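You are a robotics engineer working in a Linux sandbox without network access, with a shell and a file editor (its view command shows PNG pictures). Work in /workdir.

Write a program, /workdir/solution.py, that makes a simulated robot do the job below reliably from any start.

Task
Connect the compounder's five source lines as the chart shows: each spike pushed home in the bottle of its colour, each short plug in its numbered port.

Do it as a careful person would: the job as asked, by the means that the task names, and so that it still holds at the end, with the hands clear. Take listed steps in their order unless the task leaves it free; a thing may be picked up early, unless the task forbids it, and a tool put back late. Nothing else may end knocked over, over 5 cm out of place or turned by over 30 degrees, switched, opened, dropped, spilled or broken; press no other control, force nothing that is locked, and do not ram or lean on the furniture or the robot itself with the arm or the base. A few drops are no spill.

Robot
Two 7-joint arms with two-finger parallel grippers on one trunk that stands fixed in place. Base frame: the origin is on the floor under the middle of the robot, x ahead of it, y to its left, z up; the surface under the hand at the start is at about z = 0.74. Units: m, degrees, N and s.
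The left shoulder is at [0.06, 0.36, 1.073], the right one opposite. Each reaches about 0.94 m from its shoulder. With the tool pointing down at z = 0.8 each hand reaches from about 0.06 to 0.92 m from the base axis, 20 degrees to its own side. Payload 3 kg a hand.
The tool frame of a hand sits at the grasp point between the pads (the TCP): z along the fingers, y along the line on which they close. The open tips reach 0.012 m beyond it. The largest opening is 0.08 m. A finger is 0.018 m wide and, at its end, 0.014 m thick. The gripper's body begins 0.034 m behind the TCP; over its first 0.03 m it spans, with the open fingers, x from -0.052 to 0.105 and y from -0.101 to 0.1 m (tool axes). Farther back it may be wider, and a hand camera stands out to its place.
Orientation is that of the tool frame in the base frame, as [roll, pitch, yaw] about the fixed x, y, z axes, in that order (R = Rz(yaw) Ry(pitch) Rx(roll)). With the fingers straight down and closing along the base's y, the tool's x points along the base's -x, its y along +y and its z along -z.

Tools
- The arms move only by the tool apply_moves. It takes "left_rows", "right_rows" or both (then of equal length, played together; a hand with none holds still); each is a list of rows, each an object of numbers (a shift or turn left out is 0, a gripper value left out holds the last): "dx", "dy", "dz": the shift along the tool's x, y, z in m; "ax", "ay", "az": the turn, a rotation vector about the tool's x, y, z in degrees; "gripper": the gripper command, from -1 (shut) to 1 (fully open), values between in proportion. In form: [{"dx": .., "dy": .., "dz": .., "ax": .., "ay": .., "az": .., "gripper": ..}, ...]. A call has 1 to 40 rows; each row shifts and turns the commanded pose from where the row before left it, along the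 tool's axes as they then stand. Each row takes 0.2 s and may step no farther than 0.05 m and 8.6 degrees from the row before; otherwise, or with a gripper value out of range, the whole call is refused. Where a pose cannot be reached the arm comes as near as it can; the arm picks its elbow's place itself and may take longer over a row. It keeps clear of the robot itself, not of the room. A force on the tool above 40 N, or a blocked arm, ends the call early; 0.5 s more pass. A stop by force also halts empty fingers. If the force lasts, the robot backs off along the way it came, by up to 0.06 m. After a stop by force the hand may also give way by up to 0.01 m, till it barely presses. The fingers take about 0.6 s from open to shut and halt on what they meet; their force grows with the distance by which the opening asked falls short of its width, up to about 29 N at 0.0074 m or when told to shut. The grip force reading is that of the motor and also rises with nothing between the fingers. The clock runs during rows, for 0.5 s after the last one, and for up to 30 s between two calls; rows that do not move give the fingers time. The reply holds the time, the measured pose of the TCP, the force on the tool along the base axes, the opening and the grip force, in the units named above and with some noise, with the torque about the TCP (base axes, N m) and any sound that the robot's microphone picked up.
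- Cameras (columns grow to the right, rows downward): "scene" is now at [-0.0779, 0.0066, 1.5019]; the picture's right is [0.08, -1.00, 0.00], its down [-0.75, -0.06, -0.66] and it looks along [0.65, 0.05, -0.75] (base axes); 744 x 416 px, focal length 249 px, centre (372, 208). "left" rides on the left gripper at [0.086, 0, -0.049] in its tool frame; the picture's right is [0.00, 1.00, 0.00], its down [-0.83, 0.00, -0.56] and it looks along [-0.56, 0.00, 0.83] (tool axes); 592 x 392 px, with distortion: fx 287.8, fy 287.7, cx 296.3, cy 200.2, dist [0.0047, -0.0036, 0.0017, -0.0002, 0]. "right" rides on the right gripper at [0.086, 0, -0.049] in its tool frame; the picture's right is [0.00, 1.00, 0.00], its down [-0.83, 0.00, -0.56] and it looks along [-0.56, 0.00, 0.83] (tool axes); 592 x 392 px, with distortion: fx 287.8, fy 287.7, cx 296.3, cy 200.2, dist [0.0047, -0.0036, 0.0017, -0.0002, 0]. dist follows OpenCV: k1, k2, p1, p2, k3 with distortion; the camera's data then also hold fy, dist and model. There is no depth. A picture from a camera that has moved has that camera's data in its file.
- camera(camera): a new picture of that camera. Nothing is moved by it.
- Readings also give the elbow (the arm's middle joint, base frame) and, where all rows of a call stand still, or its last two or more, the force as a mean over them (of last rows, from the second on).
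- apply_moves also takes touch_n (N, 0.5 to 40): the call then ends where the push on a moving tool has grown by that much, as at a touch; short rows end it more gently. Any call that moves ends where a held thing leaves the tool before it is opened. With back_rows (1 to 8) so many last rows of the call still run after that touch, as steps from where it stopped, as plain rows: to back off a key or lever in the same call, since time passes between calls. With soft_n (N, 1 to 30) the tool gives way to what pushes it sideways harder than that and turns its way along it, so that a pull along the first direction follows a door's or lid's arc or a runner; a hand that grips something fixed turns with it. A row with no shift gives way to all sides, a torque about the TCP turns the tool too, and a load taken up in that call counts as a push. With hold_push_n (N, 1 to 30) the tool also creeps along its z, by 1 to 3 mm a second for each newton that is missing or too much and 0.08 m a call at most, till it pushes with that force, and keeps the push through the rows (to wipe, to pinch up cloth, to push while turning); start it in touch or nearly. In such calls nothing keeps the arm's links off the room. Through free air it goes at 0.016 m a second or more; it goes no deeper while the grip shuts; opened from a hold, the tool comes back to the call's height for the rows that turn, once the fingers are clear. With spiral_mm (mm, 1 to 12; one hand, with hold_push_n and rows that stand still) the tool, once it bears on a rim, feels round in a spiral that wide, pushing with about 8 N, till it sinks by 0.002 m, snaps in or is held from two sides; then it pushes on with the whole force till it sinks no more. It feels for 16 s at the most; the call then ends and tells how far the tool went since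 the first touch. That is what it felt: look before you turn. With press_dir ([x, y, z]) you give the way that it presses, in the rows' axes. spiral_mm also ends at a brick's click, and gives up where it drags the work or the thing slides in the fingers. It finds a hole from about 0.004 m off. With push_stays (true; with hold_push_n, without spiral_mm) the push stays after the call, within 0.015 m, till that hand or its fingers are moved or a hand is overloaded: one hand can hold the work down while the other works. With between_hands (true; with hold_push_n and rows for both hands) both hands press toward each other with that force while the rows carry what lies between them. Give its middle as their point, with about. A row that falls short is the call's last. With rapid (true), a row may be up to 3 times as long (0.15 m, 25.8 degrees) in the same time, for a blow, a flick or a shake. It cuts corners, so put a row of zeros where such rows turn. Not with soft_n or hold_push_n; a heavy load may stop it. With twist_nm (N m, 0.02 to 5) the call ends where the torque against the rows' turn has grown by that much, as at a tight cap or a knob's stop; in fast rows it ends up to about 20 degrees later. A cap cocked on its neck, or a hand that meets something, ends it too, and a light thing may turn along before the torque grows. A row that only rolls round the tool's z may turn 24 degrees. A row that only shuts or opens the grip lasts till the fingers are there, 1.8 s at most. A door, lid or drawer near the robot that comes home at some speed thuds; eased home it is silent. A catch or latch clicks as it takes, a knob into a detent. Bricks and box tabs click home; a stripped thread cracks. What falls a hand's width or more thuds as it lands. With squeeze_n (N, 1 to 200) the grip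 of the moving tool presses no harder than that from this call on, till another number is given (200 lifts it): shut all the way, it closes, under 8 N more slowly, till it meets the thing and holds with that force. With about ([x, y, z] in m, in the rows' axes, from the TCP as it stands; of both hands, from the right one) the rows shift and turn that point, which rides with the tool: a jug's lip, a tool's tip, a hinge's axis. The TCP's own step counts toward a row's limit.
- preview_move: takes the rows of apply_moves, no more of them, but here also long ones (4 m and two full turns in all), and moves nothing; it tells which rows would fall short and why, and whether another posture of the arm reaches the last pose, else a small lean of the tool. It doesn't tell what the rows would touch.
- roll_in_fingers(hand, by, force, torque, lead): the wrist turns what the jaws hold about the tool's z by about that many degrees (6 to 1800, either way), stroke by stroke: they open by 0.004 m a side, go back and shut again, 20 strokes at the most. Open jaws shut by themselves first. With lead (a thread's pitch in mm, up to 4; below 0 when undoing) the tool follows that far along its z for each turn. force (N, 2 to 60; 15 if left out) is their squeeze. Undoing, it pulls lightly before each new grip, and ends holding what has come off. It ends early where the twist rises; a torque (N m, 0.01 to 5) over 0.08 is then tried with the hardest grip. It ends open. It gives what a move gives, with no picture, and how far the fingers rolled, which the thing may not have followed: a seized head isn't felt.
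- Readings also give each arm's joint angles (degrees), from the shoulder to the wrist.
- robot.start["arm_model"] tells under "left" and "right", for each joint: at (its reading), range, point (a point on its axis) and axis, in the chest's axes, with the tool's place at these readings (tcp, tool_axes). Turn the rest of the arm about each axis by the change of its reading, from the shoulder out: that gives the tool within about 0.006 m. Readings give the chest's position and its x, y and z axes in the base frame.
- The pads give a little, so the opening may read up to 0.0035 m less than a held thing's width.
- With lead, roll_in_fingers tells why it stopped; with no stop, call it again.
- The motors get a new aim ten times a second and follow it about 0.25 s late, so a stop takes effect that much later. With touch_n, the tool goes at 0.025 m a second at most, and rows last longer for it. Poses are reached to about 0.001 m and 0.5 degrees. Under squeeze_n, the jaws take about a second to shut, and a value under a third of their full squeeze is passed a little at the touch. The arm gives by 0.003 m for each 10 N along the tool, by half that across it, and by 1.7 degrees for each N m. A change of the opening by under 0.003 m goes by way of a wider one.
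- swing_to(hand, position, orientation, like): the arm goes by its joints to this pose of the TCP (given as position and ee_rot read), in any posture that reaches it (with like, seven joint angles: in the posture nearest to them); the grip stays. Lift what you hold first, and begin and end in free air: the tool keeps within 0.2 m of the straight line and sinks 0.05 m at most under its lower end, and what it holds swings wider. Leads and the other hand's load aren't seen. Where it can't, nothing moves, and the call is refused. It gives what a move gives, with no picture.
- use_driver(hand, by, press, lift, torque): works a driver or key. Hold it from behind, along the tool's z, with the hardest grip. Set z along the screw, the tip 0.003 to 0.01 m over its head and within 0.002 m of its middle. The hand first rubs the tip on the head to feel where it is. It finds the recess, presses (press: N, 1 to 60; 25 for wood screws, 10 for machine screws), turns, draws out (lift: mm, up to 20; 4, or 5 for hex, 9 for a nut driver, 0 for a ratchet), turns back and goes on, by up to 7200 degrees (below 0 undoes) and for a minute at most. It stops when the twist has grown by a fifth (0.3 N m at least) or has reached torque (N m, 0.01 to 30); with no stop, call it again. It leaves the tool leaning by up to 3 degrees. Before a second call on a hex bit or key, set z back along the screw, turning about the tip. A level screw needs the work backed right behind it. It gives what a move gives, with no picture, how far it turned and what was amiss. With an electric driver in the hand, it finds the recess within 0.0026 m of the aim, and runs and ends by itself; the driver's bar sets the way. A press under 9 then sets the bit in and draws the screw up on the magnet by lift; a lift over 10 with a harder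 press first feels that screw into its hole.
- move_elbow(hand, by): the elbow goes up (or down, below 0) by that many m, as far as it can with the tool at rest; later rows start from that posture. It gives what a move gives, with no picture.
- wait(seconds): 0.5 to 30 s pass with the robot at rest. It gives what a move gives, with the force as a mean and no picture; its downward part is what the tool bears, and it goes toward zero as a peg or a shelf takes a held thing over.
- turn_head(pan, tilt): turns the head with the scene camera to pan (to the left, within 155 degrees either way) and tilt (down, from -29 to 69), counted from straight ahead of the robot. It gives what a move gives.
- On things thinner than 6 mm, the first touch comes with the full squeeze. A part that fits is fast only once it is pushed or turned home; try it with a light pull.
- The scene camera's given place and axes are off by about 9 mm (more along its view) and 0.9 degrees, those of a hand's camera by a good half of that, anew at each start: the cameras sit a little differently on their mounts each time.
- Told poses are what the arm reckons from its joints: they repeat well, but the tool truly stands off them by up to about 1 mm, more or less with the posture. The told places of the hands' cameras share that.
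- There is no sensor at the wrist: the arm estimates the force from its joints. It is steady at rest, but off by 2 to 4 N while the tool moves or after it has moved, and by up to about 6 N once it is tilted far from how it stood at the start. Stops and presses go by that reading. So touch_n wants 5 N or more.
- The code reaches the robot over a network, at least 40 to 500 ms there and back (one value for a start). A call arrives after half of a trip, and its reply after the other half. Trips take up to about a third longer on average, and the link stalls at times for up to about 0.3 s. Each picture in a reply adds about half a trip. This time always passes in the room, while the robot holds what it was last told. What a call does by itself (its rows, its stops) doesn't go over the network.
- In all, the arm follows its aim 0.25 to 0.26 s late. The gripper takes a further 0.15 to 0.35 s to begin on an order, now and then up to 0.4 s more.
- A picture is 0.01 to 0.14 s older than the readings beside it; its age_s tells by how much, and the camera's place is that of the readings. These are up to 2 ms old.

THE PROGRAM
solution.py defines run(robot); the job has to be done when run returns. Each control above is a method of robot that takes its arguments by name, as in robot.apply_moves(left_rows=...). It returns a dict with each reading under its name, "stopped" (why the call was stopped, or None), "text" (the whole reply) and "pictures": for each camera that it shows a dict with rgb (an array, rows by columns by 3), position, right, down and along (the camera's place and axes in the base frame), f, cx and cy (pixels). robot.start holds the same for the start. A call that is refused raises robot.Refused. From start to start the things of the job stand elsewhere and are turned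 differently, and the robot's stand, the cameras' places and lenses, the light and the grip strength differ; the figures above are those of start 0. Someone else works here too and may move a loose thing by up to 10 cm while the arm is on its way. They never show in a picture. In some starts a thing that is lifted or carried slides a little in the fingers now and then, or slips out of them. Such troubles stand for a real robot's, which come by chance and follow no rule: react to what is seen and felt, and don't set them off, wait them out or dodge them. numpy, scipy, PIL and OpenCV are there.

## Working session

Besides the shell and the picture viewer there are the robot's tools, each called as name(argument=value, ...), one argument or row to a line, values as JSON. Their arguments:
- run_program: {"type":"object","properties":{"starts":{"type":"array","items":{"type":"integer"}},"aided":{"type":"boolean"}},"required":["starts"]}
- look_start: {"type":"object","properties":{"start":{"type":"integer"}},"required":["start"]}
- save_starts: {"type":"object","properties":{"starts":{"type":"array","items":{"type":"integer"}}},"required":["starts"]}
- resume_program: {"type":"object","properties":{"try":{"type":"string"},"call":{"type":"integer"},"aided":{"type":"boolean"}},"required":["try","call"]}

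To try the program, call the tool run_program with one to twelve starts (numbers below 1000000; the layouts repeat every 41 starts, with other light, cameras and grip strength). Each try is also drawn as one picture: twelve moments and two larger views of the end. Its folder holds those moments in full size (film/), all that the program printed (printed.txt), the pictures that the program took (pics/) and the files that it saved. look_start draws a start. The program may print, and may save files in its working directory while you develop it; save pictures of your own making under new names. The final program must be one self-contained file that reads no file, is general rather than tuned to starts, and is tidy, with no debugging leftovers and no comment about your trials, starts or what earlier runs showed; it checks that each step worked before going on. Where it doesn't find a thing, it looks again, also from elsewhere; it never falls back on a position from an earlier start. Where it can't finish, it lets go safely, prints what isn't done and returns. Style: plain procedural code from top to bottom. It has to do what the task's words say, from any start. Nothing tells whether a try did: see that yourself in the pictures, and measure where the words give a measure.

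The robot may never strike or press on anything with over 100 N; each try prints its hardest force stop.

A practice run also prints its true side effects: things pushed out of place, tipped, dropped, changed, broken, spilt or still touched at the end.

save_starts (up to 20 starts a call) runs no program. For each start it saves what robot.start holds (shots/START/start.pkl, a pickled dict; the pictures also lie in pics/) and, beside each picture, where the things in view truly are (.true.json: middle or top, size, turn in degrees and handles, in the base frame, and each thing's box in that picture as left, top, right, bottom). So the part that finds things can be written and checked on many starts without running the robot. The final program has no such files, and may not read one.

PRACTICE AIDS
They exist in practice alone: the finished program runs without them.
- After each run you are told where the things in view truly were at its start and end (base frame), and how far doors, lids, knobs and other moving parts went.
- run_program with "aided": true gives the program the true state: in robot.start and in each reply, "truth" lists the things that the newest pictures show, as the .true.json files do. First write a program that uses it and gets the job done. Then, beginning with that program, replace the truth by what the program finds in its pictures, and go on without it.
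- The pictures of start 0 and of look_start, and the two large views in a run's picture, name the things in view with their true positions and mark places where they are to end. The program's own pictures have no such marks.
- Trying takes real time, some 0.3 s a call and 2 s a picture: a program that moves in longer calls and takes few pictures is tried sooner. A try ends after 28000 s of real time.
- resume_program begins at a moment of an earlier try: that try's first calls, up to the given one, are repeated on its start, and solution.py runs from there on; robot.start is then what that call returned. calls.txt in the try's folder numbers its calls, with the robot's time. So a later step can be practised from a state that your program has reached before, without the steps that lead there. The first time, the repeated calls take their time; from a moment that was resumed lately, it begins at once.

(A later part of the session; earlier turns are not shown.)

```bash
cd /workdir && cat src/f_work.py src/z_main.py
```

```text
# ---------------------------------------------------------------- picking up and putting down

def pick_up(colour, part, plan):
    """Close a hand on a connector or the cable. Gives the hand, or None if a close look shows no way to."""
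    grasp = plan()
    for _ in range(4):
        if grasp is None:
            return None
        hand, point, yaw, width = grasp
        use(hand)
        if level_distance(pose(hand)[0], point) > 0.03 or angle_between(heading(hand), yaw) > 20.0:
            rise(hand, HOVER_Z)
            fly(hand, at_height(point, HOVER_Z), yaw, width=width)
            lift_elbow(hand)
        move(hand, at_height(point, LOOK_Z), tool(yaw), step=0.03)
        absorb(hand, take(hand))
        read_map()
        grasp = plan()
        if grasp and grasp[0] == hand and level_distance(grasp[1], point) < 0.015 and angle_between(grasp[2], yaw) < 20.0:
            state["failed"].append(grasp[1:3])
            close_on(colour, part, *grasp)
            state["failed"].pop()
            return hand
    return None


def close_on(colour, part, hand, point, yaw, width):
    """Go down to the table with the fingers round a part and close them."""
    move(hand, at_height(point, GRASP_Z + 0.05), tool(yaw), step=0.03, width=width)
    move(hand, at_height(point, GRASP_Z + 0.022), tool(yaw), step=0.015)
    touched = not slide(hand, at_height(point, GRASP_Z), tool(yaw), step=0.004, touch_n=8.0)
    if part == "cable" and not touched:
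        touched = not slide(hand, at_height(point, GRASP_Z - 0.005), step=0.001, touch_n=6.0)
    if pose(hand)[0][2] > GRASP_Z + 0.0012:
        raise Setback(f"a finger came down on something beside the {colour} {part}")
    for _ in range(3):
        if touched:
            slide(hand, pose(hand)[0] + 0.001 * UP)     # pads that touch the table stick on it
        touched = not grip(hand, 0.0)
        if not touched:
            break
    low, high = (0.001, 0.009) if part == "cable" else (WIDTH[part] - 0.0055, WIDTH[part] + 0.0015)
    if not low < opening(hand) < high:
        raise Setback(f"the fingers did not close on the {colour} {part}")
    state["held"] = part
    state["laid"][colour] = max(state["laid"].values()) + 1


def holding(hand):
    return state["held"] is not None and opening(hand) > (0.0008 if state["held"] == "cable" else 0.009)


def check_hold(hand, colour):
    if not holding(hand):
        raise Setback(f"the {colour} {state['held']} slipped out of the fingers")


def let_go(hand, width=0.03):
    grip(hand, width)
    state["held"] = None


def hoist(hand, overhead, yaw):
    """Lift a line till it hangs free, and take it round the compounder's front to a point overhead."""
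    position, yaw_now = pose(hand)[0], heading(hand)
    inward = toward(shoulder_bearing(hand, position) + 180.0)
    tops = at_height(position + np.arange(0.0, 0.4, 0.02)[:, None] * inward, overhead[2])
    top = tops[within_reach(hand, tops, yaw_now).argmax()]
    travel(hand, np.array([position + 0.08 * UP, top]), np.full(2, yaw_now), step=0.03, ramp=3)
    front = on_unit(-0.12, np.array([-1.0, 1.0]) * UNIT_HALF_WIDTH, 0.0)[:, 0].min()
    if top[0] > front and on_map(state["room"], np.linspace(top, overhead, 20)).min() < 0.1:
        fly(hand, np.array([front, top[1], top[2]]), yaw_now, step=0.03, ramp=6)
    fly(hand, overhead, yaw, step=0.03, ramp=6)


def pinch(colour):
    """Close a hand on a line's cable. Gives the hand."""
    hand = pick_up(colour, "cable", lambda: cable_grasp(colour))
    if hand is None:
        raise Setback(f"the {colour} line cannot be taken where it lies")
    return hand


def free_line(colour):
    """Draw a line gently away from the compounder; lifting one that runs under it would drag that along."""
    hand = pinch(colour)
    source, goal = pose(hand)[0], freeing_goal(hand, colour)
    state["freed"].append(colour)
    forget(colour)
    move(hand, source + 0.015 * UP, step=0.01)
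    slide(hand, goal, step=0.005, touch_n=15.0)
    let_go(hand)
    look_back(hand, (source + goal) / 2, source)
    check_seats()


def shift_line(colour, kind):
    """Pinch a line's cable and lay it out afresh, so that this end can be picked up."""
    hand = pinch(colour)
    source = pose(hand)[0]
    overhead, finish, yaw = cable_route(hand, colour, kind)
    forget(colour)
    if anchor_of(colour) is None:
        hoist(hand, overhead, yaw)
    else:
        lifted = source + 0.08 * UP + 0.03 * toward(bearing(anchor_of(colour) - source))
        travel(hand, np.array([lifted, overhead]), np.array([heading(hand), yaw]), step=0.02, ramp=4)
    check_hold(hand, colour)
    route = np.array([overhead - 0.075 * UP, finish + 0.024 * UP, finish])
    travel(hand, route, np.full(3, yaw), step=0.02, ramp=3)
    let_go(hand)
    look_back(hand, (overhead + finish) / 2, source)


def look_back(hand, place, source):
    """Look at where a line has been laid, and at where it came from."""
    survey(hand, at_height(place, TABLE))
    if level_distance(place, source) > 0.12:
        survey(hand, at_height(source, TABLE))


# ---------------------------------------------------------------- seating

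def track_unit(hand, shot):
    """Find the compounder in a picture, or else in further ones, and follow it if it has been moved."""
    unit = find_housing(shot)
    for distance in (0.33, 0.42):
        if unit is None:
            shot = front_view(hand, distance)
            unit = find_housing(shot)
    if unit is None:
        raise Setback("the compounder was not found again")
    if level_distance(in_base(unit, 0.0, SLOTS, 0.0), on_unit(0.0, SLOTS, 0.0)).max() > 0.003:
        state["units"] = {other: known + unit - state["unit"] for other, known in state["units"].items()}
        state["unit"] = unit
        plan_seating()
    return shot


def check_seats():
    """Look at the compounder from the front, and take off the list what has come out of it."""
    hand = state["hand"]
    rise(hand, HOVER_Z)
    shot = track_unit(hand, front_view(hand))
    missing = {end for end in state["seated"] if not shows_seated(shot, *end)}
    for turn in (20.0, -20.0):      # a cable may hide a connector from one side
        if missing:
            shot = front_view(hand, turn=turn)
            missing = {end for end in missing if not shows_seated(shot, *end)}
    state["seated"] -= missing


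def push_home(hand, colour, kind, home):
    """Feel for the hole with the held connector and push till it snaps."""
    check_hold(hand, colour)
    since = len(state["sounds"])
    send(hand, [{}] * 3, spiral_mm=4.0, hold_push_n=PUSH[kind], press_dir=[-1.0, 0.0, 0.0])
    position, orientation = pose(hand)
    entered = (position - home) @ orientation[:, 0] < 0.7 * (TIP[kind] - HOME[kind])
    for force in (25.0, 30.0, 30.0):
        if entered and not heard("snap", since):
            send(hand, [{}] * 6, hold_push_n=force, press_dir=[-1.0, 0.0, 0.0])
    if not heard("snap", since):
        if kind == "plug" or not entered:
            raise Setback(f"the {colour} {kind} did not go in")
        press_afresh(hand, home)        # a spike that is half in would lift its bottle if it were drawn back
        if not heard("snap", since):
            state["stuck"].add((colour, kind))
    state["seated"].add((colour, kind))
    let_go(hand)


def press_afresh(hand, home):
    """Take a new hold on a spike that stands in its bottle, and push it on."""
    since = len(state["sounds"])
    for _ in range(3):
        grip(hand, 0.024)
        slide(hand, home + 0.007 * UP, step=0.004)
        grip(hand, 0.0)
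        slide(hand, home - 0.012 * UP, step=0.002, touch_n=35.0)
        if heard("snap", since):
            return


def seat_plug(hand, colour):
    """Lay the line out in front of the compounder, and push the plug that a hand has picked up into its port."""
    source = pose(hand)[0]
    forget(colour)
    if anchor_of(colour) is None:
        route, yaws = plug_route(hand, colour)
        hoist(hand, route[0], yaws[0])
        check_hold(hand, colour)
        travel(hand, route[1:], yaws[1:], step=0.02, ramp=3)
    else:
        route = port_of(colour, 0.1)[None]
        rise(hand, LOOK_Z)
        fly(hand, port_of(colour, 0.05) + PORT_VIEW * UP, state["unit"][2], step=0.025)
    check_hold(hand, colour)
    shot = take(hand)
    depth = max(depth_in_hand(shot, colour, "plug"), source[2] - AXIS_Z["plug"])
    if not shows_face(shot):
        track_unit(hand, front_view(hand))
        fly(hand, port_of(colour, 0.05) + PORT_VIEW * UP, state["unit"][2], step=0.025)
    clear, near, home = port_of(colour, GRIP_BACK["plug"] + np.array([0.042, TIP["plug"] + 0.0045, HOME["plug"]]))
    move(hand, clear + depth * UP, tool(state["unit"][2]))
    slide(hand, near + depth * UP, tool(state["unit"][2]), step=0.004, touch_n=10.0)
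    push_home(hand, colour, "plug", home + depth * UP)
    slide(hand, pose(hand)[0] + 0.05 * UP)
    look_back(hand, route[len(route) // 4], source)


def seat_spike(hand, colour):
    """Turn a hand level, so that the spike it has picked up points down, and push that into its bottle."""
    source = pose(hand)[0]
    forget(colour)
    inward = toward(bearing(turning_point(colour) - source))
    route = np.array([source + 0.04 * UP + 0.01 * inward, source + 0.11 * UP + 0.07 * inward, turning_point(colour)])
    travel(hand, route, np.array([heading(hand), heading(hand), state["unit"][2]]), tilt=10.0, step=0.03, ramp=2)
    check_hold(hand, colour)
    track_unit(hand, take(hand))
    if state["level"][hand, colour] is None:
        raise Setback(f"the {colour} bottle is out of the {hand} hand's reach")
    yaw, angles, _ = state["level"][hand, colour]
    ahead, level = toward(yaw), level_tool(yaw)
    lift_elbow(hand, stages=3)
    change_posture(hand, turning_point(colour), level, angles, stages=3)
    move(hand, cap_of(colour) - 0.12 * ahead + 0.08 * UP, level)
    check_hold(hand, colour)
    cap = cap_of(colour) - max(depth_in_hand(take(hand), colour, "spike"), source[2] - AXIS_Z["spike"]) * ahead
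    move(hand, cap + 0.06 * UP, level)
    slide(hand, cap + (TIP["spike"] + 0.003) * UP, level, step=0.004, touch_n=10.0)
    push_home(hand, colour, "spike", cap + HOME["spike"] * UP)
    leave_bottle(hand, colour)
    if open_ends():
        survey(hand, at_height((source + port_of(colour, 0.2)) / 2, TABLE))


def shed_cables(hand, angle):
    """Roll a level hand to both sides round the box under its body, to tip off a cable that lies on that."""
    position, level = pose(hand)
    rolls = np.interp(np.arange(1, 41), [0, 10, 30, 40], [0.0, angle, -angle, 0.0])
    orientations = level @ Rotation.from_rotvec(np.outer(rolls, UP), degrees=True).as_matrix()
    follow(hand, position + BOX_DROP * (orientations[:, :, 0] - level[:, 0]), orientations)


def leave_bottle(hand, colour):
    """Draw a level hand back from the bottles without taking a cable along, and turn its fingers down again."""
    position, orientation = pose(hand)
    yaw, depth = state["unit"][2], in_frame(state["unit"], position)[0]
    place = turning_point(colour) + (0.0 if state["held"] else 0.06) * UP
    if depth > 0.0:
        back = position - (depth - 0.073) * toward(bearing(orientation[:, 2]))
        slide(hand, back, step=0.015)
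        for angle in (55.0, 70.0, 80.0):
            slide(hand, at_height(back, HOUSING_Z + 0.15))
            shed_cables(hand, angle)
            if slide(hand, place, touch_n=5.0):
                break
    slide(hand, place)
    angles = inverse(hand, place, tool(yaw), DOWN_POSTURE)[0][0]
    change_posture(hand, place, tool(yaw), angles, stages=3 if state["held"] else 1)


def tidy_up():
    """After a setback: bring the working hand back to pointing down, empty and above the table."""
    hand = state["hand"]
    colour = max(state["laid"], key=state["laid"].get)      # the line that was picked up last
    position, orientation = pose(hand)
    depth, side = in_frame(state["unit"], position)
    if not holding(hand):
        let_go(hand, max(0.022, opening(hand) + 0.008))
    elif depth > -0.05 and abs(side) < UNIT_HALF_WIDTH:
        slide(hand, position + 0.03 * orientation[:, 0], step=0.01)
    if orientation[2, 2] > -0.8:
        leave_bottle(hand, colour)
    if state["held"]:
        rise(hand, GRASP_Z + 0.08)
        spot = resting_place(hand, colour)
        fly(hand, at_height(spot, GRASP_Z + 0.08), heading(hand), step=0.025)
        move(hand, at_height(spot, GRASP_Z + 0.025))
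        slide(hand, at_height(spot, GRASP_Z + 0.003), step=0.004, touch_n=8.0)
        let_go(hand)
    rise(hand, HOVER_Z)


# ---------------------------------------------------------------- the job

def begin(robot):
    start = robot.start
    state.update(robot=robot, reading=start, sounds=[], model=start["arm_model"], lens={},
                 chest=np.array(start["chest position"]), chest_axes=np.array(start["chest axes"]).T,
                 mount={camera: np.zeros(6) for camera in ("scene",) + HANDS}, units={}, print={}, hand="left",
                 chart=list(HUES), seated=set(), stuck=set(), held=None, failed=[], freed=[],
                 laid=dict.fromkeys(HUES, 0), setbacks=dict.fromkeys(HUES, 0))
    for hand in HANDS:
        position, orientation = pose(hand)
        camera = start["pictures"][hand]
        state["lens"][hand] = (orientation.T @ (camera["position"] - position), orientation.T @ camera["along"])
    new_map()


def get_bearings():
    """Read the chart and the bottles, calibrate both hands and map the table."""
    for hand in HANDS:
        park(hand)
    state["chart"] = find_unit_and_chart()
    for hand in HANDS:
        state["bottles"] = read_bottles(calibrate(hand))
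        survey_side(hand)
    find_table_edge()
    read_map()
    plan_seating()


def look_for(colour):
    """Look over the table, and then farther out, till a line shows."""
    survey_table()
    places = [(0.42, 0.0), (0.36, 0.5), (0.6, 0.55), (0.8, 0.3), (0.36, -0.5), (0.6, -0.55), (0.8, -0.3)]
    for x, y in places:
        if colour not in state["lines"]:
            survey(HANDS[y < 0.0], np.array([x, y, TABLE]))


def open_ends():
    """The connectors that are not seated yet: plugs before spikes."""
    return [(colour, kind) for kind in ("plug", "spike") for colour in state["chart"]
            if (colour, kind) not in state["seated"]]


def first_ends():
    """For each line that is not connected yet, the kind of the end that is to be seated first."""
    return {colour: kind for colour in state["chart"] for kind in ("spike", "plug") if (colour, kind) in open_ends()}


def next_end():
    """The end to work on: a plug if any will do, of a line that lies on top, is easy to pick up and was laid last."""
    ends = first_ends().items()

    def cost(end):
        colour, kind = end
        order = 12.0 * (kind == "spike") + 1.5 * state["setbacks"][colour] - 0.01 * state["laid"][colour]
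        if colour not in state["lines"]:
            return order + 2.0 + state["setbacks"][colour]
        covered = any(lies_under(colour, other) for other in state["lines"] if (other, kind) in ends)
        awkward = 0.0 if connector_grasp(colour, kind) else 1.0 if cable_grasp(colour) else 5.0
        return order + 4.0 * is_caught(colour) + 3.0 * covered + awkward
    return min(ends, key=cost)


def line_to_shift(colour):
    """This line; but if that leaves the fingers no room, the one that hems it in most."""
    if colour not in state["lines"] or cable_grasp(colour):
        return colour
    own = state["lines"][colour]["points"]
    closeness = {other: np.mean(gap_to(points_of([other]), own) < 0.03) for other in first_ends()
                 if other != colour and not is_caught(other) and cable_grasp(other)}
    return max(closeness, key=closeness.get) if any(closeness.values()) else colour


def work_on(colour, kind):
    """Seat a connector if it can be picked up as it lies; else see to it that it lies better."""
    if colour not in state["lines"]:
        look_for(colour)
    if is_caught(colour):
        free_line(colour)
    elif (hand := pick_up(colour, kind, lambda: connector_grasp(colour, kind))) is None:
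        shifted = line_to_shift(colour)
        shift_line(shifted, first_ends()[shifted])
    elif kind == "plug":
        seat_plug(hand, colour)
    else:
        seat_spike(hand, colour)


def attempt(step, *arguments):
    """Carry out a step. False, with the reason printed, if it didn't work."""
    try:
        step(*arguments)
    except (Setback, state["robot"].Refused) as setback:
        print(f"Setback: {setback}.")
        return False
    return True


def connect_lines():
    for _ in range(60):
        if not open_ends() or sum(state["setbacks"].values()) > 20:
            return
        colour, kind = next_end()
        since = len(state["sounds"])
        worked = attempt(work_on, colour, kind)
        if not worked:
            state["setbacks"][colour] += 1
            if not any(attempt(tidy_up) for _ in range(3)):
                return
        if not worked or heard("pop", since) or not open_ends():
            attempt(check_seats)
            if open_ends():
                attempt(survey_table)


def run(robot):
    begin(robot)
    if any(attempt(get_bearings) for _ in range(3)):
        connect_lines()
    if state["held"]:
        let_go(state["hand"])
    for hand in HANDS:
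        attempt(park, hand)
    for colour, kind in open_ends() + sorted(state["stuck"]):
        print(f"Not done: the {colour} {kind} is not seated.")
```

```bash
cd /workdir && cat src/c_unit.py
```

```text
# ---------------------------------------------------------------- pictures

def take(camera):
    """A new picture, with its colours balanced on its greys."""
    reply = state["robot"].camera(camera=camera)
    listen(reply)
    return balanced(dict(reply["pictures"][camera], camera=camera))


def balanced(shot):
    image = np.asarray(shot["rgb"], np.float32)
    pixels = image[::4, ::4].reshape(-1, 3)
    pixels = pixels[pixels.mean(1) > 40.0]
    grey = np.median(pixels, 0)
    for _ in range(2):
        scaled = pixels / grey
        tint = np.ptp(scaled, axis=1) / scaled.mean(1)
        grey = np.median(pixels[tint <= np.median(tint)], 0)
    return dict(shot, image=image / grey)


def camera_pose(shot, mount=None):
    """Place and axes (right, down, along as columns) of the camera, corrected for how it sits on its mount."""
    mount = state["mount"][shot["camera"]] if mount is None else mount
    axes = np.array([shot["right"], shot["down"], shot["along"]]).T
    return np.array(shot["position"]) + axes @ mount[:3], axes @ Rotation.from_rotvec(mount[3:]).as_matrix()


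def project(shot, points, mount=None):
    """Pixels (column, row) of points in the base frame."""
    place, axes = camera_pose(shot, mount)
    local = (points - place) @ axes
    depth = np.maximum(local[..., 2], 1e-3)
    x, y = np.clip(local[..., 0] / depth, -3.0, 3.0), np.clip(local[..., 1] / depth, -3.0, 3.0)
    k1, k2, p1, p2, k3 = shot.get("dist", [0.0] * 5)
    r2 = np.minimum(x * x + y * y, 2.0)
    gain = 1.0 + r2 * (k1 + r2 * (k2 + r2 * k3))
    return np.stack([shot["f"] * (x * gain + 2 * p1 * x * y + p2 * (r2 + 2 * x * x)) + shot["cx"],
                     shot.get("fy", shot["f"]) * (y * gain + p1 * (r2 + 2 * y * y) + 2 * p2 * x * y) + shot["cy"]], -1)


def sample(image, pixels, outside=0.0):
    """Values of an image at an array of pixels (rows by columns by 2)."""
    return cv2.remap(image, pixels.astype(np.float32), None, cv2.INTER_LINEAR,
                     borderMode=cv2.BORDER_CONSTANT, borderValue=(outside,) * 4)


def chroma(image):
    """Strength and hue (degrees) of the colour of each pixel."""
    red, green, blue = np.moveaxis(image, -1, 0)
    light = image.mean(-1) + 0.15
    a, b = (red - green) * 0.866 / light, ((red + green) / 2 - blue) / light
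    return np.hypot(a, b), np.degrees(np.arctan2(b, a))


def colour_maps(image, narrower_than=None):
    """For each colour of the lines, how strongly each pixel has it; on request only in narrow things."""
    strength, hue = chroma(image)
    if narrower_than:
        strength = cv2.morphologyEx(strength, cv2.MORPH_TOPHAT, np.ones((narrower_than,) * 2, np.uint8))
    nearest = np.argmin([angle_between(hue, own) for own in HUES.values()], 0)
    return {colour: np.where(nearest == i, strength, 0.0).astype(np.float32) for i, colour in enumerate(HUES)}


# ---------------------------------------------------------------- compounder and chart

def search_unit(shot, xs, ys, yaws):
    """The pose on this grid where a picture looks most like the compounder, and how much."""
    light = np.log(cv2.GaussianBlur(shot["image"].mean(2), (0, 0), 0.8) + 0.05)
    strength = cv2.GaussianBlur(chroma(shot["image"])[0], (0, 0), 1.5)
    gaps = np.array([-2.45, -1.5, -0.5, 0.5, 1.5, 2.45]) * PITCH
    x, y = (grid.reshape(-1, 1) for grid in np.meshgrid(xs, ys))
    best = (-np.inf, None)
    for yaw in yaws:
        def at(image, depth, side, z):
            return sample(image, project(shot, in_base((x, y, yaw), depth, side, z)), -1.0)
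        face = np.maximum(at(light, 0.0, gaps, PORT_Z - 0.016), at(light, 0.0, gaps, PORT_Z + 0.016))
        dark = face.mean(1)
        top = at(light, 0.014, gaps, HOUSING_Z) - face
        table = at(light, -0.02, gaps, TABLE) - face
        ends = at(light, 0.0, np.array([-1.0, 1.0]) * (UNIT_HALF_WIDTH + 0.03), PORT_Z - 0.016).min(1) - dark
        rings = (at(light, 0.0, SLOTS + 0.006, PORT_Z) + at(light, 0.0, SLOTS - 0.006, PORT_Z)).mean(1) / 2 - dark
        bottles = np.minimum(at(strength, BOTTLE_DEPTH - 0.014, SLOTS, CAP_Z - 0.006), 0.5).mean(1)
        score = (np.minimum(top, 1.5).mean(1) + np.minimum(top.min(1), 1.0) + np.minimum(table, 1.0).mean(1)
                 + np.minimum(ends, 0.7) + 2.0 * np.minimum(rings, 1.0) + 2.0 * bottles)
        i = score.argmax()
        if score[i] > best[0]:
            best = (score[i], np.array([x[i, 0], y[i, 0], yaw]))
    return best


def find_ports(shot, search):
    """Pixels of the ports whose bright rings show within search of their places, by their number in the row."""
    cell, rim = 0.00025, 0.0115

    def grid(half):
        steps = np.arange(-round(half / cell), round(half / cell) + 1) * cell
        return np.meshgrid(steps, steps)
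    radius = np.hypot(*grid(rim))
    ring = cv2.GaussianBlur(((radius > 0.0027) & (radius < 0.01)).astype(np.float32), (0, 0), 2.5)
    across, up = grid(rim + search)
    found = {}
    for number, side in enumerate(SLOTS):
        patch = sample(shot["image"].mean(2), project(shot, on_unit(0.0, side + across, PORT_Z + up)))
        match = cv2.matchTemplate(patch, ring, cv2.TM_CCOEFF_NORMED)
        _, score, _, (i, j) = cv2.minMaxLoc(match)
        if score > 0.75 and 0 < min(i, j) and max(i, j) < len(match) - 1:
            found[number] = project(shot, on_unit(0.0, side + i * cell - search, PORT_Z + j * cell - search))
    return found


def colour_at(shot, colour, points):
    """How strongly a picture shows a colour at an array of points (rows by columns by 3)."""
    return colour_maps(sample(shot["image"], project(shot, points)))[colour]


def shows_seated(shot, colour, kind):
    """Whether a picture from the front shows a connector's body where it is when home."""
    if kind == "plug":
        axis = port_of(colour, np.array([0.003, 0.005, 0.007]))
    else:
        axis = cap_of(colour) + np.array([[0.013], [0.017], [0.021]]) * UP
    across = np.array([[-0.005], [0.0], [0.005]]) * toward(state["unit"][2] + 90.0)
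    return colour_at(shot, colour, axis[:, None] + across).mean() > 0.12


def shows_face(shot):
    """Whether a picture shows the compounder's face where it is thought to be, by a port or a seated plug."""
    plugs = [end for end in state["seated"] if end[1] == "plug"]
    return bool(find_ports(shot, 0.004)) or any(shows_seated(shot, *end) for end in plugs)


def depth_in_hand(shot, colour, kind):
    """How far beyond the TCP a held connector's axis lies, by the front edge of its body; it may have slid."""
    position, orientation = pose(shot["camera"])
    depth, across = np.meshgrid(np.arange(0.002, 0.02, 0.00025), [-0.002, 0.0, 0.002])
    edge = np.broadcast_arrays(CHAMFER - GRIP_BACK[kind] - BODY / 2, across, CHAMFER + depth + TABLE - AXIS_Z[kind])
    strength = colour_at(shot, colour, position + np.stack(edge, -1) @ orientation.T).mean(0)
    coloured = strength > max(0.06, 0.3 * strength.max())
    if not coloured.any():
        raise Setback(f"the {colour} {kind} does not show in the fingers")
    return depth[0, coloured.argmax()]


def look_at(hand, target, distance, yaw, tilt, width=None):
    """Point a hand's camera at a target from that distance and take a picture."""
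    offset, along = state["lens"][hand]
    fly(hand, target - tool(yaw, tilt) @ (distance * along + offset), yaw, tilt=tilt, width=width)
    return take(hand)


def read_chart(shot):
    """Colours of the chart's rows from the top down, which is from port 1 on; None if they aren't clear."""
    cell = 0.002
    x, y, _ = on_unit(0.22, 0.0, 0.0)
    side, z = np.meshgrid(np.arange(0.3, -0.3, -cell), np.arange(TABLE + 0.4, TABLE + 0.04, -cell))
    maps = colour_maps(sample(shot["image"], project(shot, in_base((x, y, 0.0), 0.0, side, z))))
    labels = {}
    for colour, strength in maps.items():
        block = cv2.GaussianBlur(cv2.blur(np.clip(strength - 0.1, 0.0, 0.3), (55, 13)), (0, 0), 1.5)
        if block.max() < 0.07:
            return None
        labels[colour] = np.array(np.unravel_index(block.argmax(), block.shape)) * cell
    order = sorted(labels, key=lambda colour: labels[colour][0])
    down, across = np.diff([labels[colour] for colour in order], axis=0).T
    stacked = down.min() > 0.6 * down.max() > 0.008 and np.abs(across).max() < 0.03
    return order if stacked else None


def find_unit_and_chart():
    """Roughly place the compounder and read the chart, with the head or else with a hand's camera."""
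    def views():
        yield take("scene")
        for pan in (0.0, 12.0, -12.0):
            keep(state["robot"].turn_head(pan=pan, tilt=45.0))
            yield take("scene")
        for hand in HANDS:
            yield look_at(hand, np.array([0.75, 0.05 * SIDE[hand], CAP_Z]), 0.45, 0.0, 20.0)
            park(hand)
    for shot in views():
        score, state["unit"] = search_unit(shot, np.arange(0.4, 0.85, 0.006), np.arange(-0.35, 0.35, 0.006),
                                           np.arange(-32.0, 33.0, 4.0))
        chart = read_chart(shot) if score > 4.3 else None
        if chart:
            return chart
    raise Setback("the compounder and its chart were not found")


def place_unit(shot):
    """Update the compounder's rough pose from a hand's picture. False if it doesn't show there."""
    unit = state["unit"]
    for span, steps, angle in ((0.1, 67, 6.0), (0.004, 9, 1.5)):
        shifts = np.linspace(-span, span, steps)
        score, unit = search_unit(shot, unit[0] + shifts, unit[1] + shifts, unit[2] + np.linspace(-angle, angle, 7))
    if score > 4.0:
        state["unit"] = unit
    return score > 4.0


def fit_mount(hand, sightings):
    """Fit a camera's mount and the compounder's pose to pictures of the ports; gives the misfit in pixels."""
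    def misfit(values):
        errors = [project(shot, in_base(values[6:], 0.0, SLOTS[list(pixels)], PORT_Z), values[:6])
                  - list(pixels.values()) for shot, pixels in sightings if pixels]
        return np.concatenate([np.vstack(errors).ravel(), values[:3] / 0.015, values[3:6] / 0.025])
    fit = least_squares(misfit, np.r_[state["mount"][hand], state["unit"]], loss="soft_l1",
                        x_scale=[0.001] * 8 + [0.1])
    state["mount"][hand], state["unit"] = fit.x[:6], fit.x[6:]
    return np.sqrt(np.mean(fit.fun ** 2))


def calibrate(hand):
    """Find how a hand's camera sits, and exactly where the compounder is. Gives the pictures taken."""
    use(hand)
    sightings = []
    views = [(0.0, 5.0, 0.28, 0.0), (-40.0, 10.0, 0.21, 0.0), (0.0, 24.0, 0.18, 0.0), (40.0, 10.0, 0.21, 0.0),
             (0.0, 24.0, 0.2, 0.08), (-25.0, 10.0, 0.24, 0.0), (25.0, 10.0, 0.24, 0.0), (0.0, 15.0, 0.22, 0.0)]
    for turn, tilt, distance, aim_above in views:
        shot = look_at(hand, on_unit(0.0, 0.0, PORT_Z + aim_above), distance, state["unit"][2] + turn, tilt)
        pixels = find_ports(shot, 0.018) if sightings or place_unit(shot) else {}
        if len(pixels) >= 3:
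            sightings.append((shot, pixels))
            fit_mount(hand, sightings)
        if len(sightings) >= 5:
            sightings = [(shot, find_ports(shot, 0.004)) for shot, _ in sightings]
            if sum(len(pixels) for _, pixels in sightings) >= 15 and fit_mount(hand, sightings) < 1.0:
                state["units"][hand] = state["unit"]
                state["print"][hand] = housing_print(sightings[0][0], state["unit"], 0.0)
                return [shot for shot, _ in sightings]
    raise Setback(f"the {hand} camera could not be calibrated on the ports")


def housing_print(shot, unit, margin, cell=PRINT_CELL):
    """The dark print on the housing's top, and a margin round it, as seen from above if the compounder stands so."""
    depth, side = ((np.arange(round((span + 2 * margin) / cell)) + 0.5) * cell - margin for span in (0.075, 0.282))
    patch = sample(shot["image"], project(shot, in_base(unit, depth[:, None] + 0.0045, side - 0.141, HOUSING_Z)))
    light = cv2.GaussianBlur(patch.max(2), (0, 0), 0.001 / cell)
    paper = cv2.morphologyEx(light, cv2.MORPH_CLOSE, np.ones((round(0.014 / cell) * 2 + 1,) * 2, np.uint8))
    ink = np.clip(1.0 - light / (paper + 0.01) - 0.1, 0.0, 0.5)
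    return np.where((paper > 0.9) & (chroma(patch)[0] < 0.15), ink, 0.0).astype(np.float32)


def match_housing(shot, unit, margin, turns, cell):
    """How well the housing's print fits a picture at best, and the pose near unit at which it does."""
    scale = PRINT_CELL / cell
    known = cv2.resize(state["print"][shot["camera"]], None, fx=scale, fy=scale, interpolation=cv2.INTER_AREA)
    best = (0.0, unit)
    for turn in turns:
        turned = unit + [0.0, 0.0, turn]
        patch = housing_print(shot, turned, margin, cell)
        patch[::8, ::8] += 0.02         # keeps the score low where there is no print at all
        _, score, _, (i, j) = cv2.minMaxLoc(cv2.matchTemplate(patch, known, cv2.TM_CCOEFF_NORMED))
        if score > best[0]:
            best = (score, in_base(turned, j * cell - margin, i * cell - margin, turned[2]))
    return best


def find_housing(shot):
    """The compounder's pose by the print on its top; None if a picture doesn't show all of that."""
    fine = (0.006, np.linspace(-2.0, 2.0, 9), PRINT_CELL)
    score, unit = match_housing(shot, state["unit"], *fine)
    if score < 0.75:
        rough = match_housing(shot, state["unit"], 0.12, np.arange(-30.0, 31.0, 2.5), 0.003)[1]
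        score, unit = max((score, unit), match_housing(shot, rough, *fine), key=lambda match: match[0])
    corners = project(shot, in_base(unit, *np.meshgrid([0.01, 0.07], SLOTS[[0, -1]]), HOUSING_Z))
    return unit if score > 0.55 and np.all((corners > 0) & (corners < shot["image"].shape[1::-1])) else None


def front_view(hand, distance=0.3, turn=0.0):
    """A picture that shows the ports, the housing's top and the caps."""
    return look_at(hand, on_unit(0.07, 0.0, HOUSING_Z + 0.02), distance, state["unit"][2] + turn, 10.0)


def read_bottles(shots):
    """Colours of the bottles from left to right, by their caps and labels."""
    side = SLOTS[:, None] + np.tile([-0.006, 0.0, 0.006], 2)
    points = on_unit(BOTTLE_DEPTH - np.repeat([0.013, 0.021], 3), side, CAP_Z - np.repeat([0.005, 0.04], 3))
    votes = sum(np.array([strength.sum(1) for strength in colour_maps(sample(shot["image"], project(shot, points)))
                         .values()]) for shot in shots)
    bottles = [list(HUES)[i] for i in votes.argmax(0)]
    if len(set(bottles)) < len(HUES):
        raise Setback("the bottles' colours could not be told apart")
    return bottles
```

```bash
cd /workdir && cat src/d_map.py
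```

```text
# ---------------------------------------------------------------- map of the table

def new_map():
    x, y = np.meshgrid(np.arange(MAP_SHAPE[0]), np.arange(MAP_SHAPE[1]), indexing="ij")
    state.update(
        cells=np.stack([MAP_ORIGIN[0] + x * CELL, MAP_ORIGIN[1] + y * CELL, np.full(MAP_SHAPE, TABLE + 0.003)], -1),
        coloured={colour: np.zeros(MAP_SHAPE, bool) for colour in HUES},
        marked=np.ones(MAP_SHAPE, bool),        # anything but bare table, and all that has not been seen
        tall=np.full(MAP_SHAPE, np.nan),        # 1 where all views agree on a dark thing as high as a hand's body
        on_table=np.ones(MAP_SHAPE, bool), shots=[], lines={})


def on_map(layer, points):
    """Values of a map layer at points; the map's border stands for all beyond it."""
    cells = np.clip(np.rint((points[..., :2] - MAP_ORIGIN) / CELL).astype(int), 0, np.subtract(MAP_SHAPE, 1))
    return layer[cells[..., 0], cells[..., 1]]


def distance_to(mask):
    return cv2.distanceTransform((~mask).astype(np.uint8), cv2.DIST_L2, cv2.DIST_MASK_5) * CELL


def broad(mask, cells):
    """The parts of a mask that are at least so many cells wide."""
    return cv2.morphologyEx(mask.astype(np.uint8), cv2.MORPH_OPEN, np.ones((cells, cells), np.uint8)) > 0


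def table_in_view(hand, shot):
    """1 for the pixels that may show the table, 0 for those of the fingers and the compounder."""
    free = np.zeros(shot["image"].shape[:2], np.float32)
    free[3:-3, 3:-3] = 1.0
    position, orientation = pose(hand)
    gap = opening(hand) / 2 - 0.004
    tips = np.array([[0.011, side, FINGERTIP + 0.002] for side in (-gap, gap)])
    (first, row), (last, _) = project(shot, position + tips @ orientation.T).astype(int)
    free[row:, :first] = free[row:, last:] = 0.0
    for depths, half_width, top in (((-0.001, HOUSING_DEPTH), UNIT_HALF_WIDTH, HOUSING_Z),
                                    ((HOUSING_DEPTH, UNIT_DEPTH - 0.01), UNIT_HALF_WIDTH - 0.01, CAP_Z + 0.003)):
        corners = on_unit(*np.meshgrid(depths, [-half_width, half_width], [TABLE, top])).reshape(-1, 3)
        cv2.fillConvexPoly(free, cv2.convexHull(np.rint(project(shot, corners)).astype(np.int32)), 0.0)
    return free


def absorb(hand, shot):
    """Enter what the picture that a hand has just taken shows of the table into the map."""
    def in_view(points):
        pixels, offsets = project(shot, points), points - camera_pose(shot)[0]
        steep = np.hypot(offsets[..., 0], offsets[..., 1]) < -1.4 * offsets[..., 2]
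        return pixels, steep & (sample(table_in_view(hand, shot), pixels) > 0.99)
    pixels, seen = in_view(state["cells"])
    smooth = cv2.GaussianBlur(shot["image"], (0, 0), 0.7)
    for colour, strength in colour_maps(sample(smooth, pixels), narrower_than=15).items():
        coloured = strength > np.maximum(0.12, 0.45 * cv2.dilate(strength, np.ones((5, 5), np.uint8)))
        state["coloured"][colour][seen] = coloured[seen]
    light = np.log(cv2.GaussianBlur(shot["image"].mean(2), (0, 0), 1.4) + 0.05)
    marked = (np.hypot(*np.gradient(light)) > 0.04) | (chroma(cv2.blur(smooth, (3, 3)))[0] > 0.09)
    state["marked"][seen] = (sample(marked.astype(np.float32), pixels) > 0.5)[seen]
    state["shots"] = [dict(shot, margin=distance_to(~seen))] + state["shots"][:11]
    pixels, seen = in_view(state["cells"] + 0.055 * UP)
    dark = cv2.erode(sample(smooth.max(2), pixels, 1.0), np.ones((3, 3), np.uint8)) < 0.58
    state["tall"][seen] = np.fmin(state["tall"], dark)[seen]


def find_table_edge():
    """Fit the table's near edge to the first marks on the way from the free table to the robot."""
    x, y = state["cells"][..., 0], state["cells"][..., 1]
    columns = np.abs(y[0]) < 0.4
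    edge = np.where(state["marked"] & (x < 0.36), x, 0.0).max(0)[columns]
    fit = least_squares(lambda line: line[0] + line[1] * y[0, columns] - edge, [np.median(edge), 0.0],
                        loss="cauchy", f_scale=0.004)
    state["on_table"] = x > fit.x[0] + fit.x[1] * y + 0.012


def follow_cable(points):
    """Distance along a cable for each of its points, and the middles of the gaps in it."""
    distances = cdist(points, points)
    links = minimum_spanning_tree(distances).toarray()
    graph = np.where(distances < 0.0065, distances, links)
    end = dijkstra(graph, directed=False, indices=0).argmax()
    first, second = np.nonzero(links > 0.003)
    return dijkstra(graph, directed=False, indices=end), (points[first] + points[second]) / 2


def fit_connector(shot, colour, near):
    """Kind, place and heading of a connector that lies near a point of a picture, or None."""
    cell, half = 0.0005, 0.05
    steps = np.arange(-half, half, cell)
    dx, dy = np.meshgrid(steps, steps)
    origin = at_height(near, AXIS_Z["spike"])
    patch = sample(shot["image"], project(shot, origin + np.stack([dx, dy, 0.0 * dx], -1)))
    strength = cv2.GaussianBlur(colour_maps(patch)[colour], (0, 0), 1.2)
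    strength = np.minimum(strength, 0.8 * np.percentile(strength[80:120, 80:120], 75))

    def values(image, poses, ahead, left):
        points = in_base(frames(poses, poses[:, 2]), ahead.ravel(), left.ravel(), 0.0)
        return sample(image, (points[..., :2] + half) / cell)
    ahead, left = np.meshgrid(np.arange(-0.028, 0.021, 0.001), np.arange(-0.012, 0.0121, 0.001))
    half_width = np.select([ahead > BODY / 2, ahead > -BODY / 2, ahead > -BODY / 2 - 0.008], [-1.0, 0.008, 0.0035], 0.002)
    template = cv2.GaussianBlur(np.clip((half_width - np.abs(left)) / 0.001 + 0.5, 0.0, 1.0), (0, 0), 0.8).ravel()
    template = (template - template.mean()) / np.linalg.norm(template - template.mean())
    best = np.zeros(3)
    for shift, turn, turns in ((0.005, 172.5, 24), (0.002, 9.0, 7), (0.0007, 3.0, 7)):
        shifts = np.linspace(-shift, shift, 5)
        poses = best + np.stack(np.meshgrid(shifts, shifts, np.linspace(-turn, turn, turns)), -1).reshape(-1, 3)
        found = values(strength, poses, ahead, left)
        found -= found.mean(1, keepdims=True)
        scores = found @ template / (np.linalg.norm(found, axis=1) + 1e-6)
        best = poses[scores.argmax()]
    if scores.max() < 0.85:
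        return None

    def brightness(aheads, lefts):
        return values(patch.min(2), best[None], *np.meshgrid(aheads, lefts)).reshape(len(lefts), -1)
    flange = np.median(brightness([0.0165, 0.018, 0.0195], np.linspace(-0.007, 0.007, 29)), 0)
    pin = brightness(np.linspace(0.026, 0.034, 5), np.linspace(-0.004, 0.004, 17)).max(0)
    table = brightness([0.02, 0.025, 0.03, 0.035], [-0.013, 0.013])
    white = (np.median(flange) + np.median(pin)) / 2 / np.median(table)
    return "spike" if white > 1.11 else "plug", origin + [best[0], best[1], 0.0], best[2]


def trace(colour):
    """The longest thin thing of a colour on the map, with the connectors that can be made out; or None."""
    mask = state["coloured"][colour] & state["on_table"]
    bridged = distance_to(mask) < np.where(state["marked"], 0.022, 0.008)
    groups = cv2.connectedComponents(bridged.astype(np.uint8))[1]
    line = None
    for group, size in enumerate(np.bincount(groups[mask])):
        if 120 < size < 2200:
            cells = mask & (groups == group)
            along, gaps = follow_cable(state["cells"][cells])
            if along.max() > max(0.12, size * CELL ** 2 / 0.025, line["along"].max() if line else 0.0):
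                line = dict(mask=cells, points=state["cells"][cells], along=along, gaps=gaps, thick=[], ends={})
    if line is None:
        return None
    bulk = cv2.GaussianBlur(line["mask"].astype(np.float32), (0, 0), 2.7)[line["mask"]]
    while bulk.max() > 0.62 and len(line["thick"]) < 4:
        near = line["points"][bulk.argmax()]
        bulk[level_distance(line["points"], near) < 0.019] = 0.0
        line["thick"].append(near)
        shot = next((shot for shot in state["shots"] if on_map(shot["margin"], near) > 0.03), None)
        connector = shot and fit_connector(shot, colour, near)
        if connector:
            line["ends"].setdefault(connector[0], connector[1:])
    return line


def reach_of(line):
    """The cells in which a line, its shadow or the white part of its spike may leave marks."""
    cells = distance_to(line["mask"]) < 0.015
    for near in line["thick"]:
        cells |= level_distance(state["cells"], near) < 0.05
    return cells


def read_map():
    """Trace the lines on the map; all other marks are obstacles."""
    state["lines"] = {colour: line for colour in HUES if (line := trace(colour))}
    obstacles = state["marked"] & state["on_table"]
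    for line in state["lines"].values():
        obstacles &= ~reach_of(line)
    state["edge_room"] = distance_to(~state["on_table"])
    unshaded = (state["edge_room"] > 0.05) & (gap_to_unit(state["cells"]) > 0.07)
    obstacles = broad(obstacles, 2) | broad((state["tall"] == 1.0) & unshaded, 9)
    depth, side = in_frame(state["unit"], state["cells"])
    for margin, solid in ((0.016, False), (0.0, True)):     # the compounder's own outline is known better
        half_width = np.where(solid & (depth > HOUSING_DEPTH), UNIT_HALF_WIDTH - 0.012, UNIT_HALF_WIDTH + margin)
        obstacles[(depth > -margin) & (depth < UNIT_DEPTH + margin) & (np.abs(side) < half_width)] = solid
    state["room"] = distance_to(obstacles)


def forget(colour):
    """Take a line off the map, as it is about to move."""
    line = state["lines"].pop(colour, None)
    if line:
        state["marked"] &= ~reach_of(line)
        state["coloured"][colour] &= ~reach_of(line)


def survey(hand, target):
    """Look down on a part of the table and bring the map up to date."""
    offset, along = state["lens"][hand]
    tilts = np.arange(-30.0, 16.0, 5.0)
    places = target - tool(0.0, tilts) @ (0.4 * along + offset)
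    if level_distance(target, shoulder(hand)) > 0.72:
        hand = "left" if target[1] > 0.0 else "right"
    usable = downward_posture(hand, places, 0.0, tilts)[1] > 10.0
    use(hand)
    rise(hand, HOVER_Z)
    absorb(hand, look_at(hand, target, 0.4, 0.0, tilts[usable.argmax()], width=0.08))
    read_map()


def survey_side(hand):
    """Look at the table beside the compounder and in front of it, on a hand's own side."""
    middle = state["unit"][1]
    survey(hand, np.array([0.68, middle + 0.31 * SIDE[hand], TABLE]))
    survey(hand, np.array([0.38, middle + 0.22 * SIDE[hand], TABLE]))


def survey_table():
    for hand in sorted(HANDS, key=lambda hand: hand != state["hand"]):
        survey_side(hand)
```

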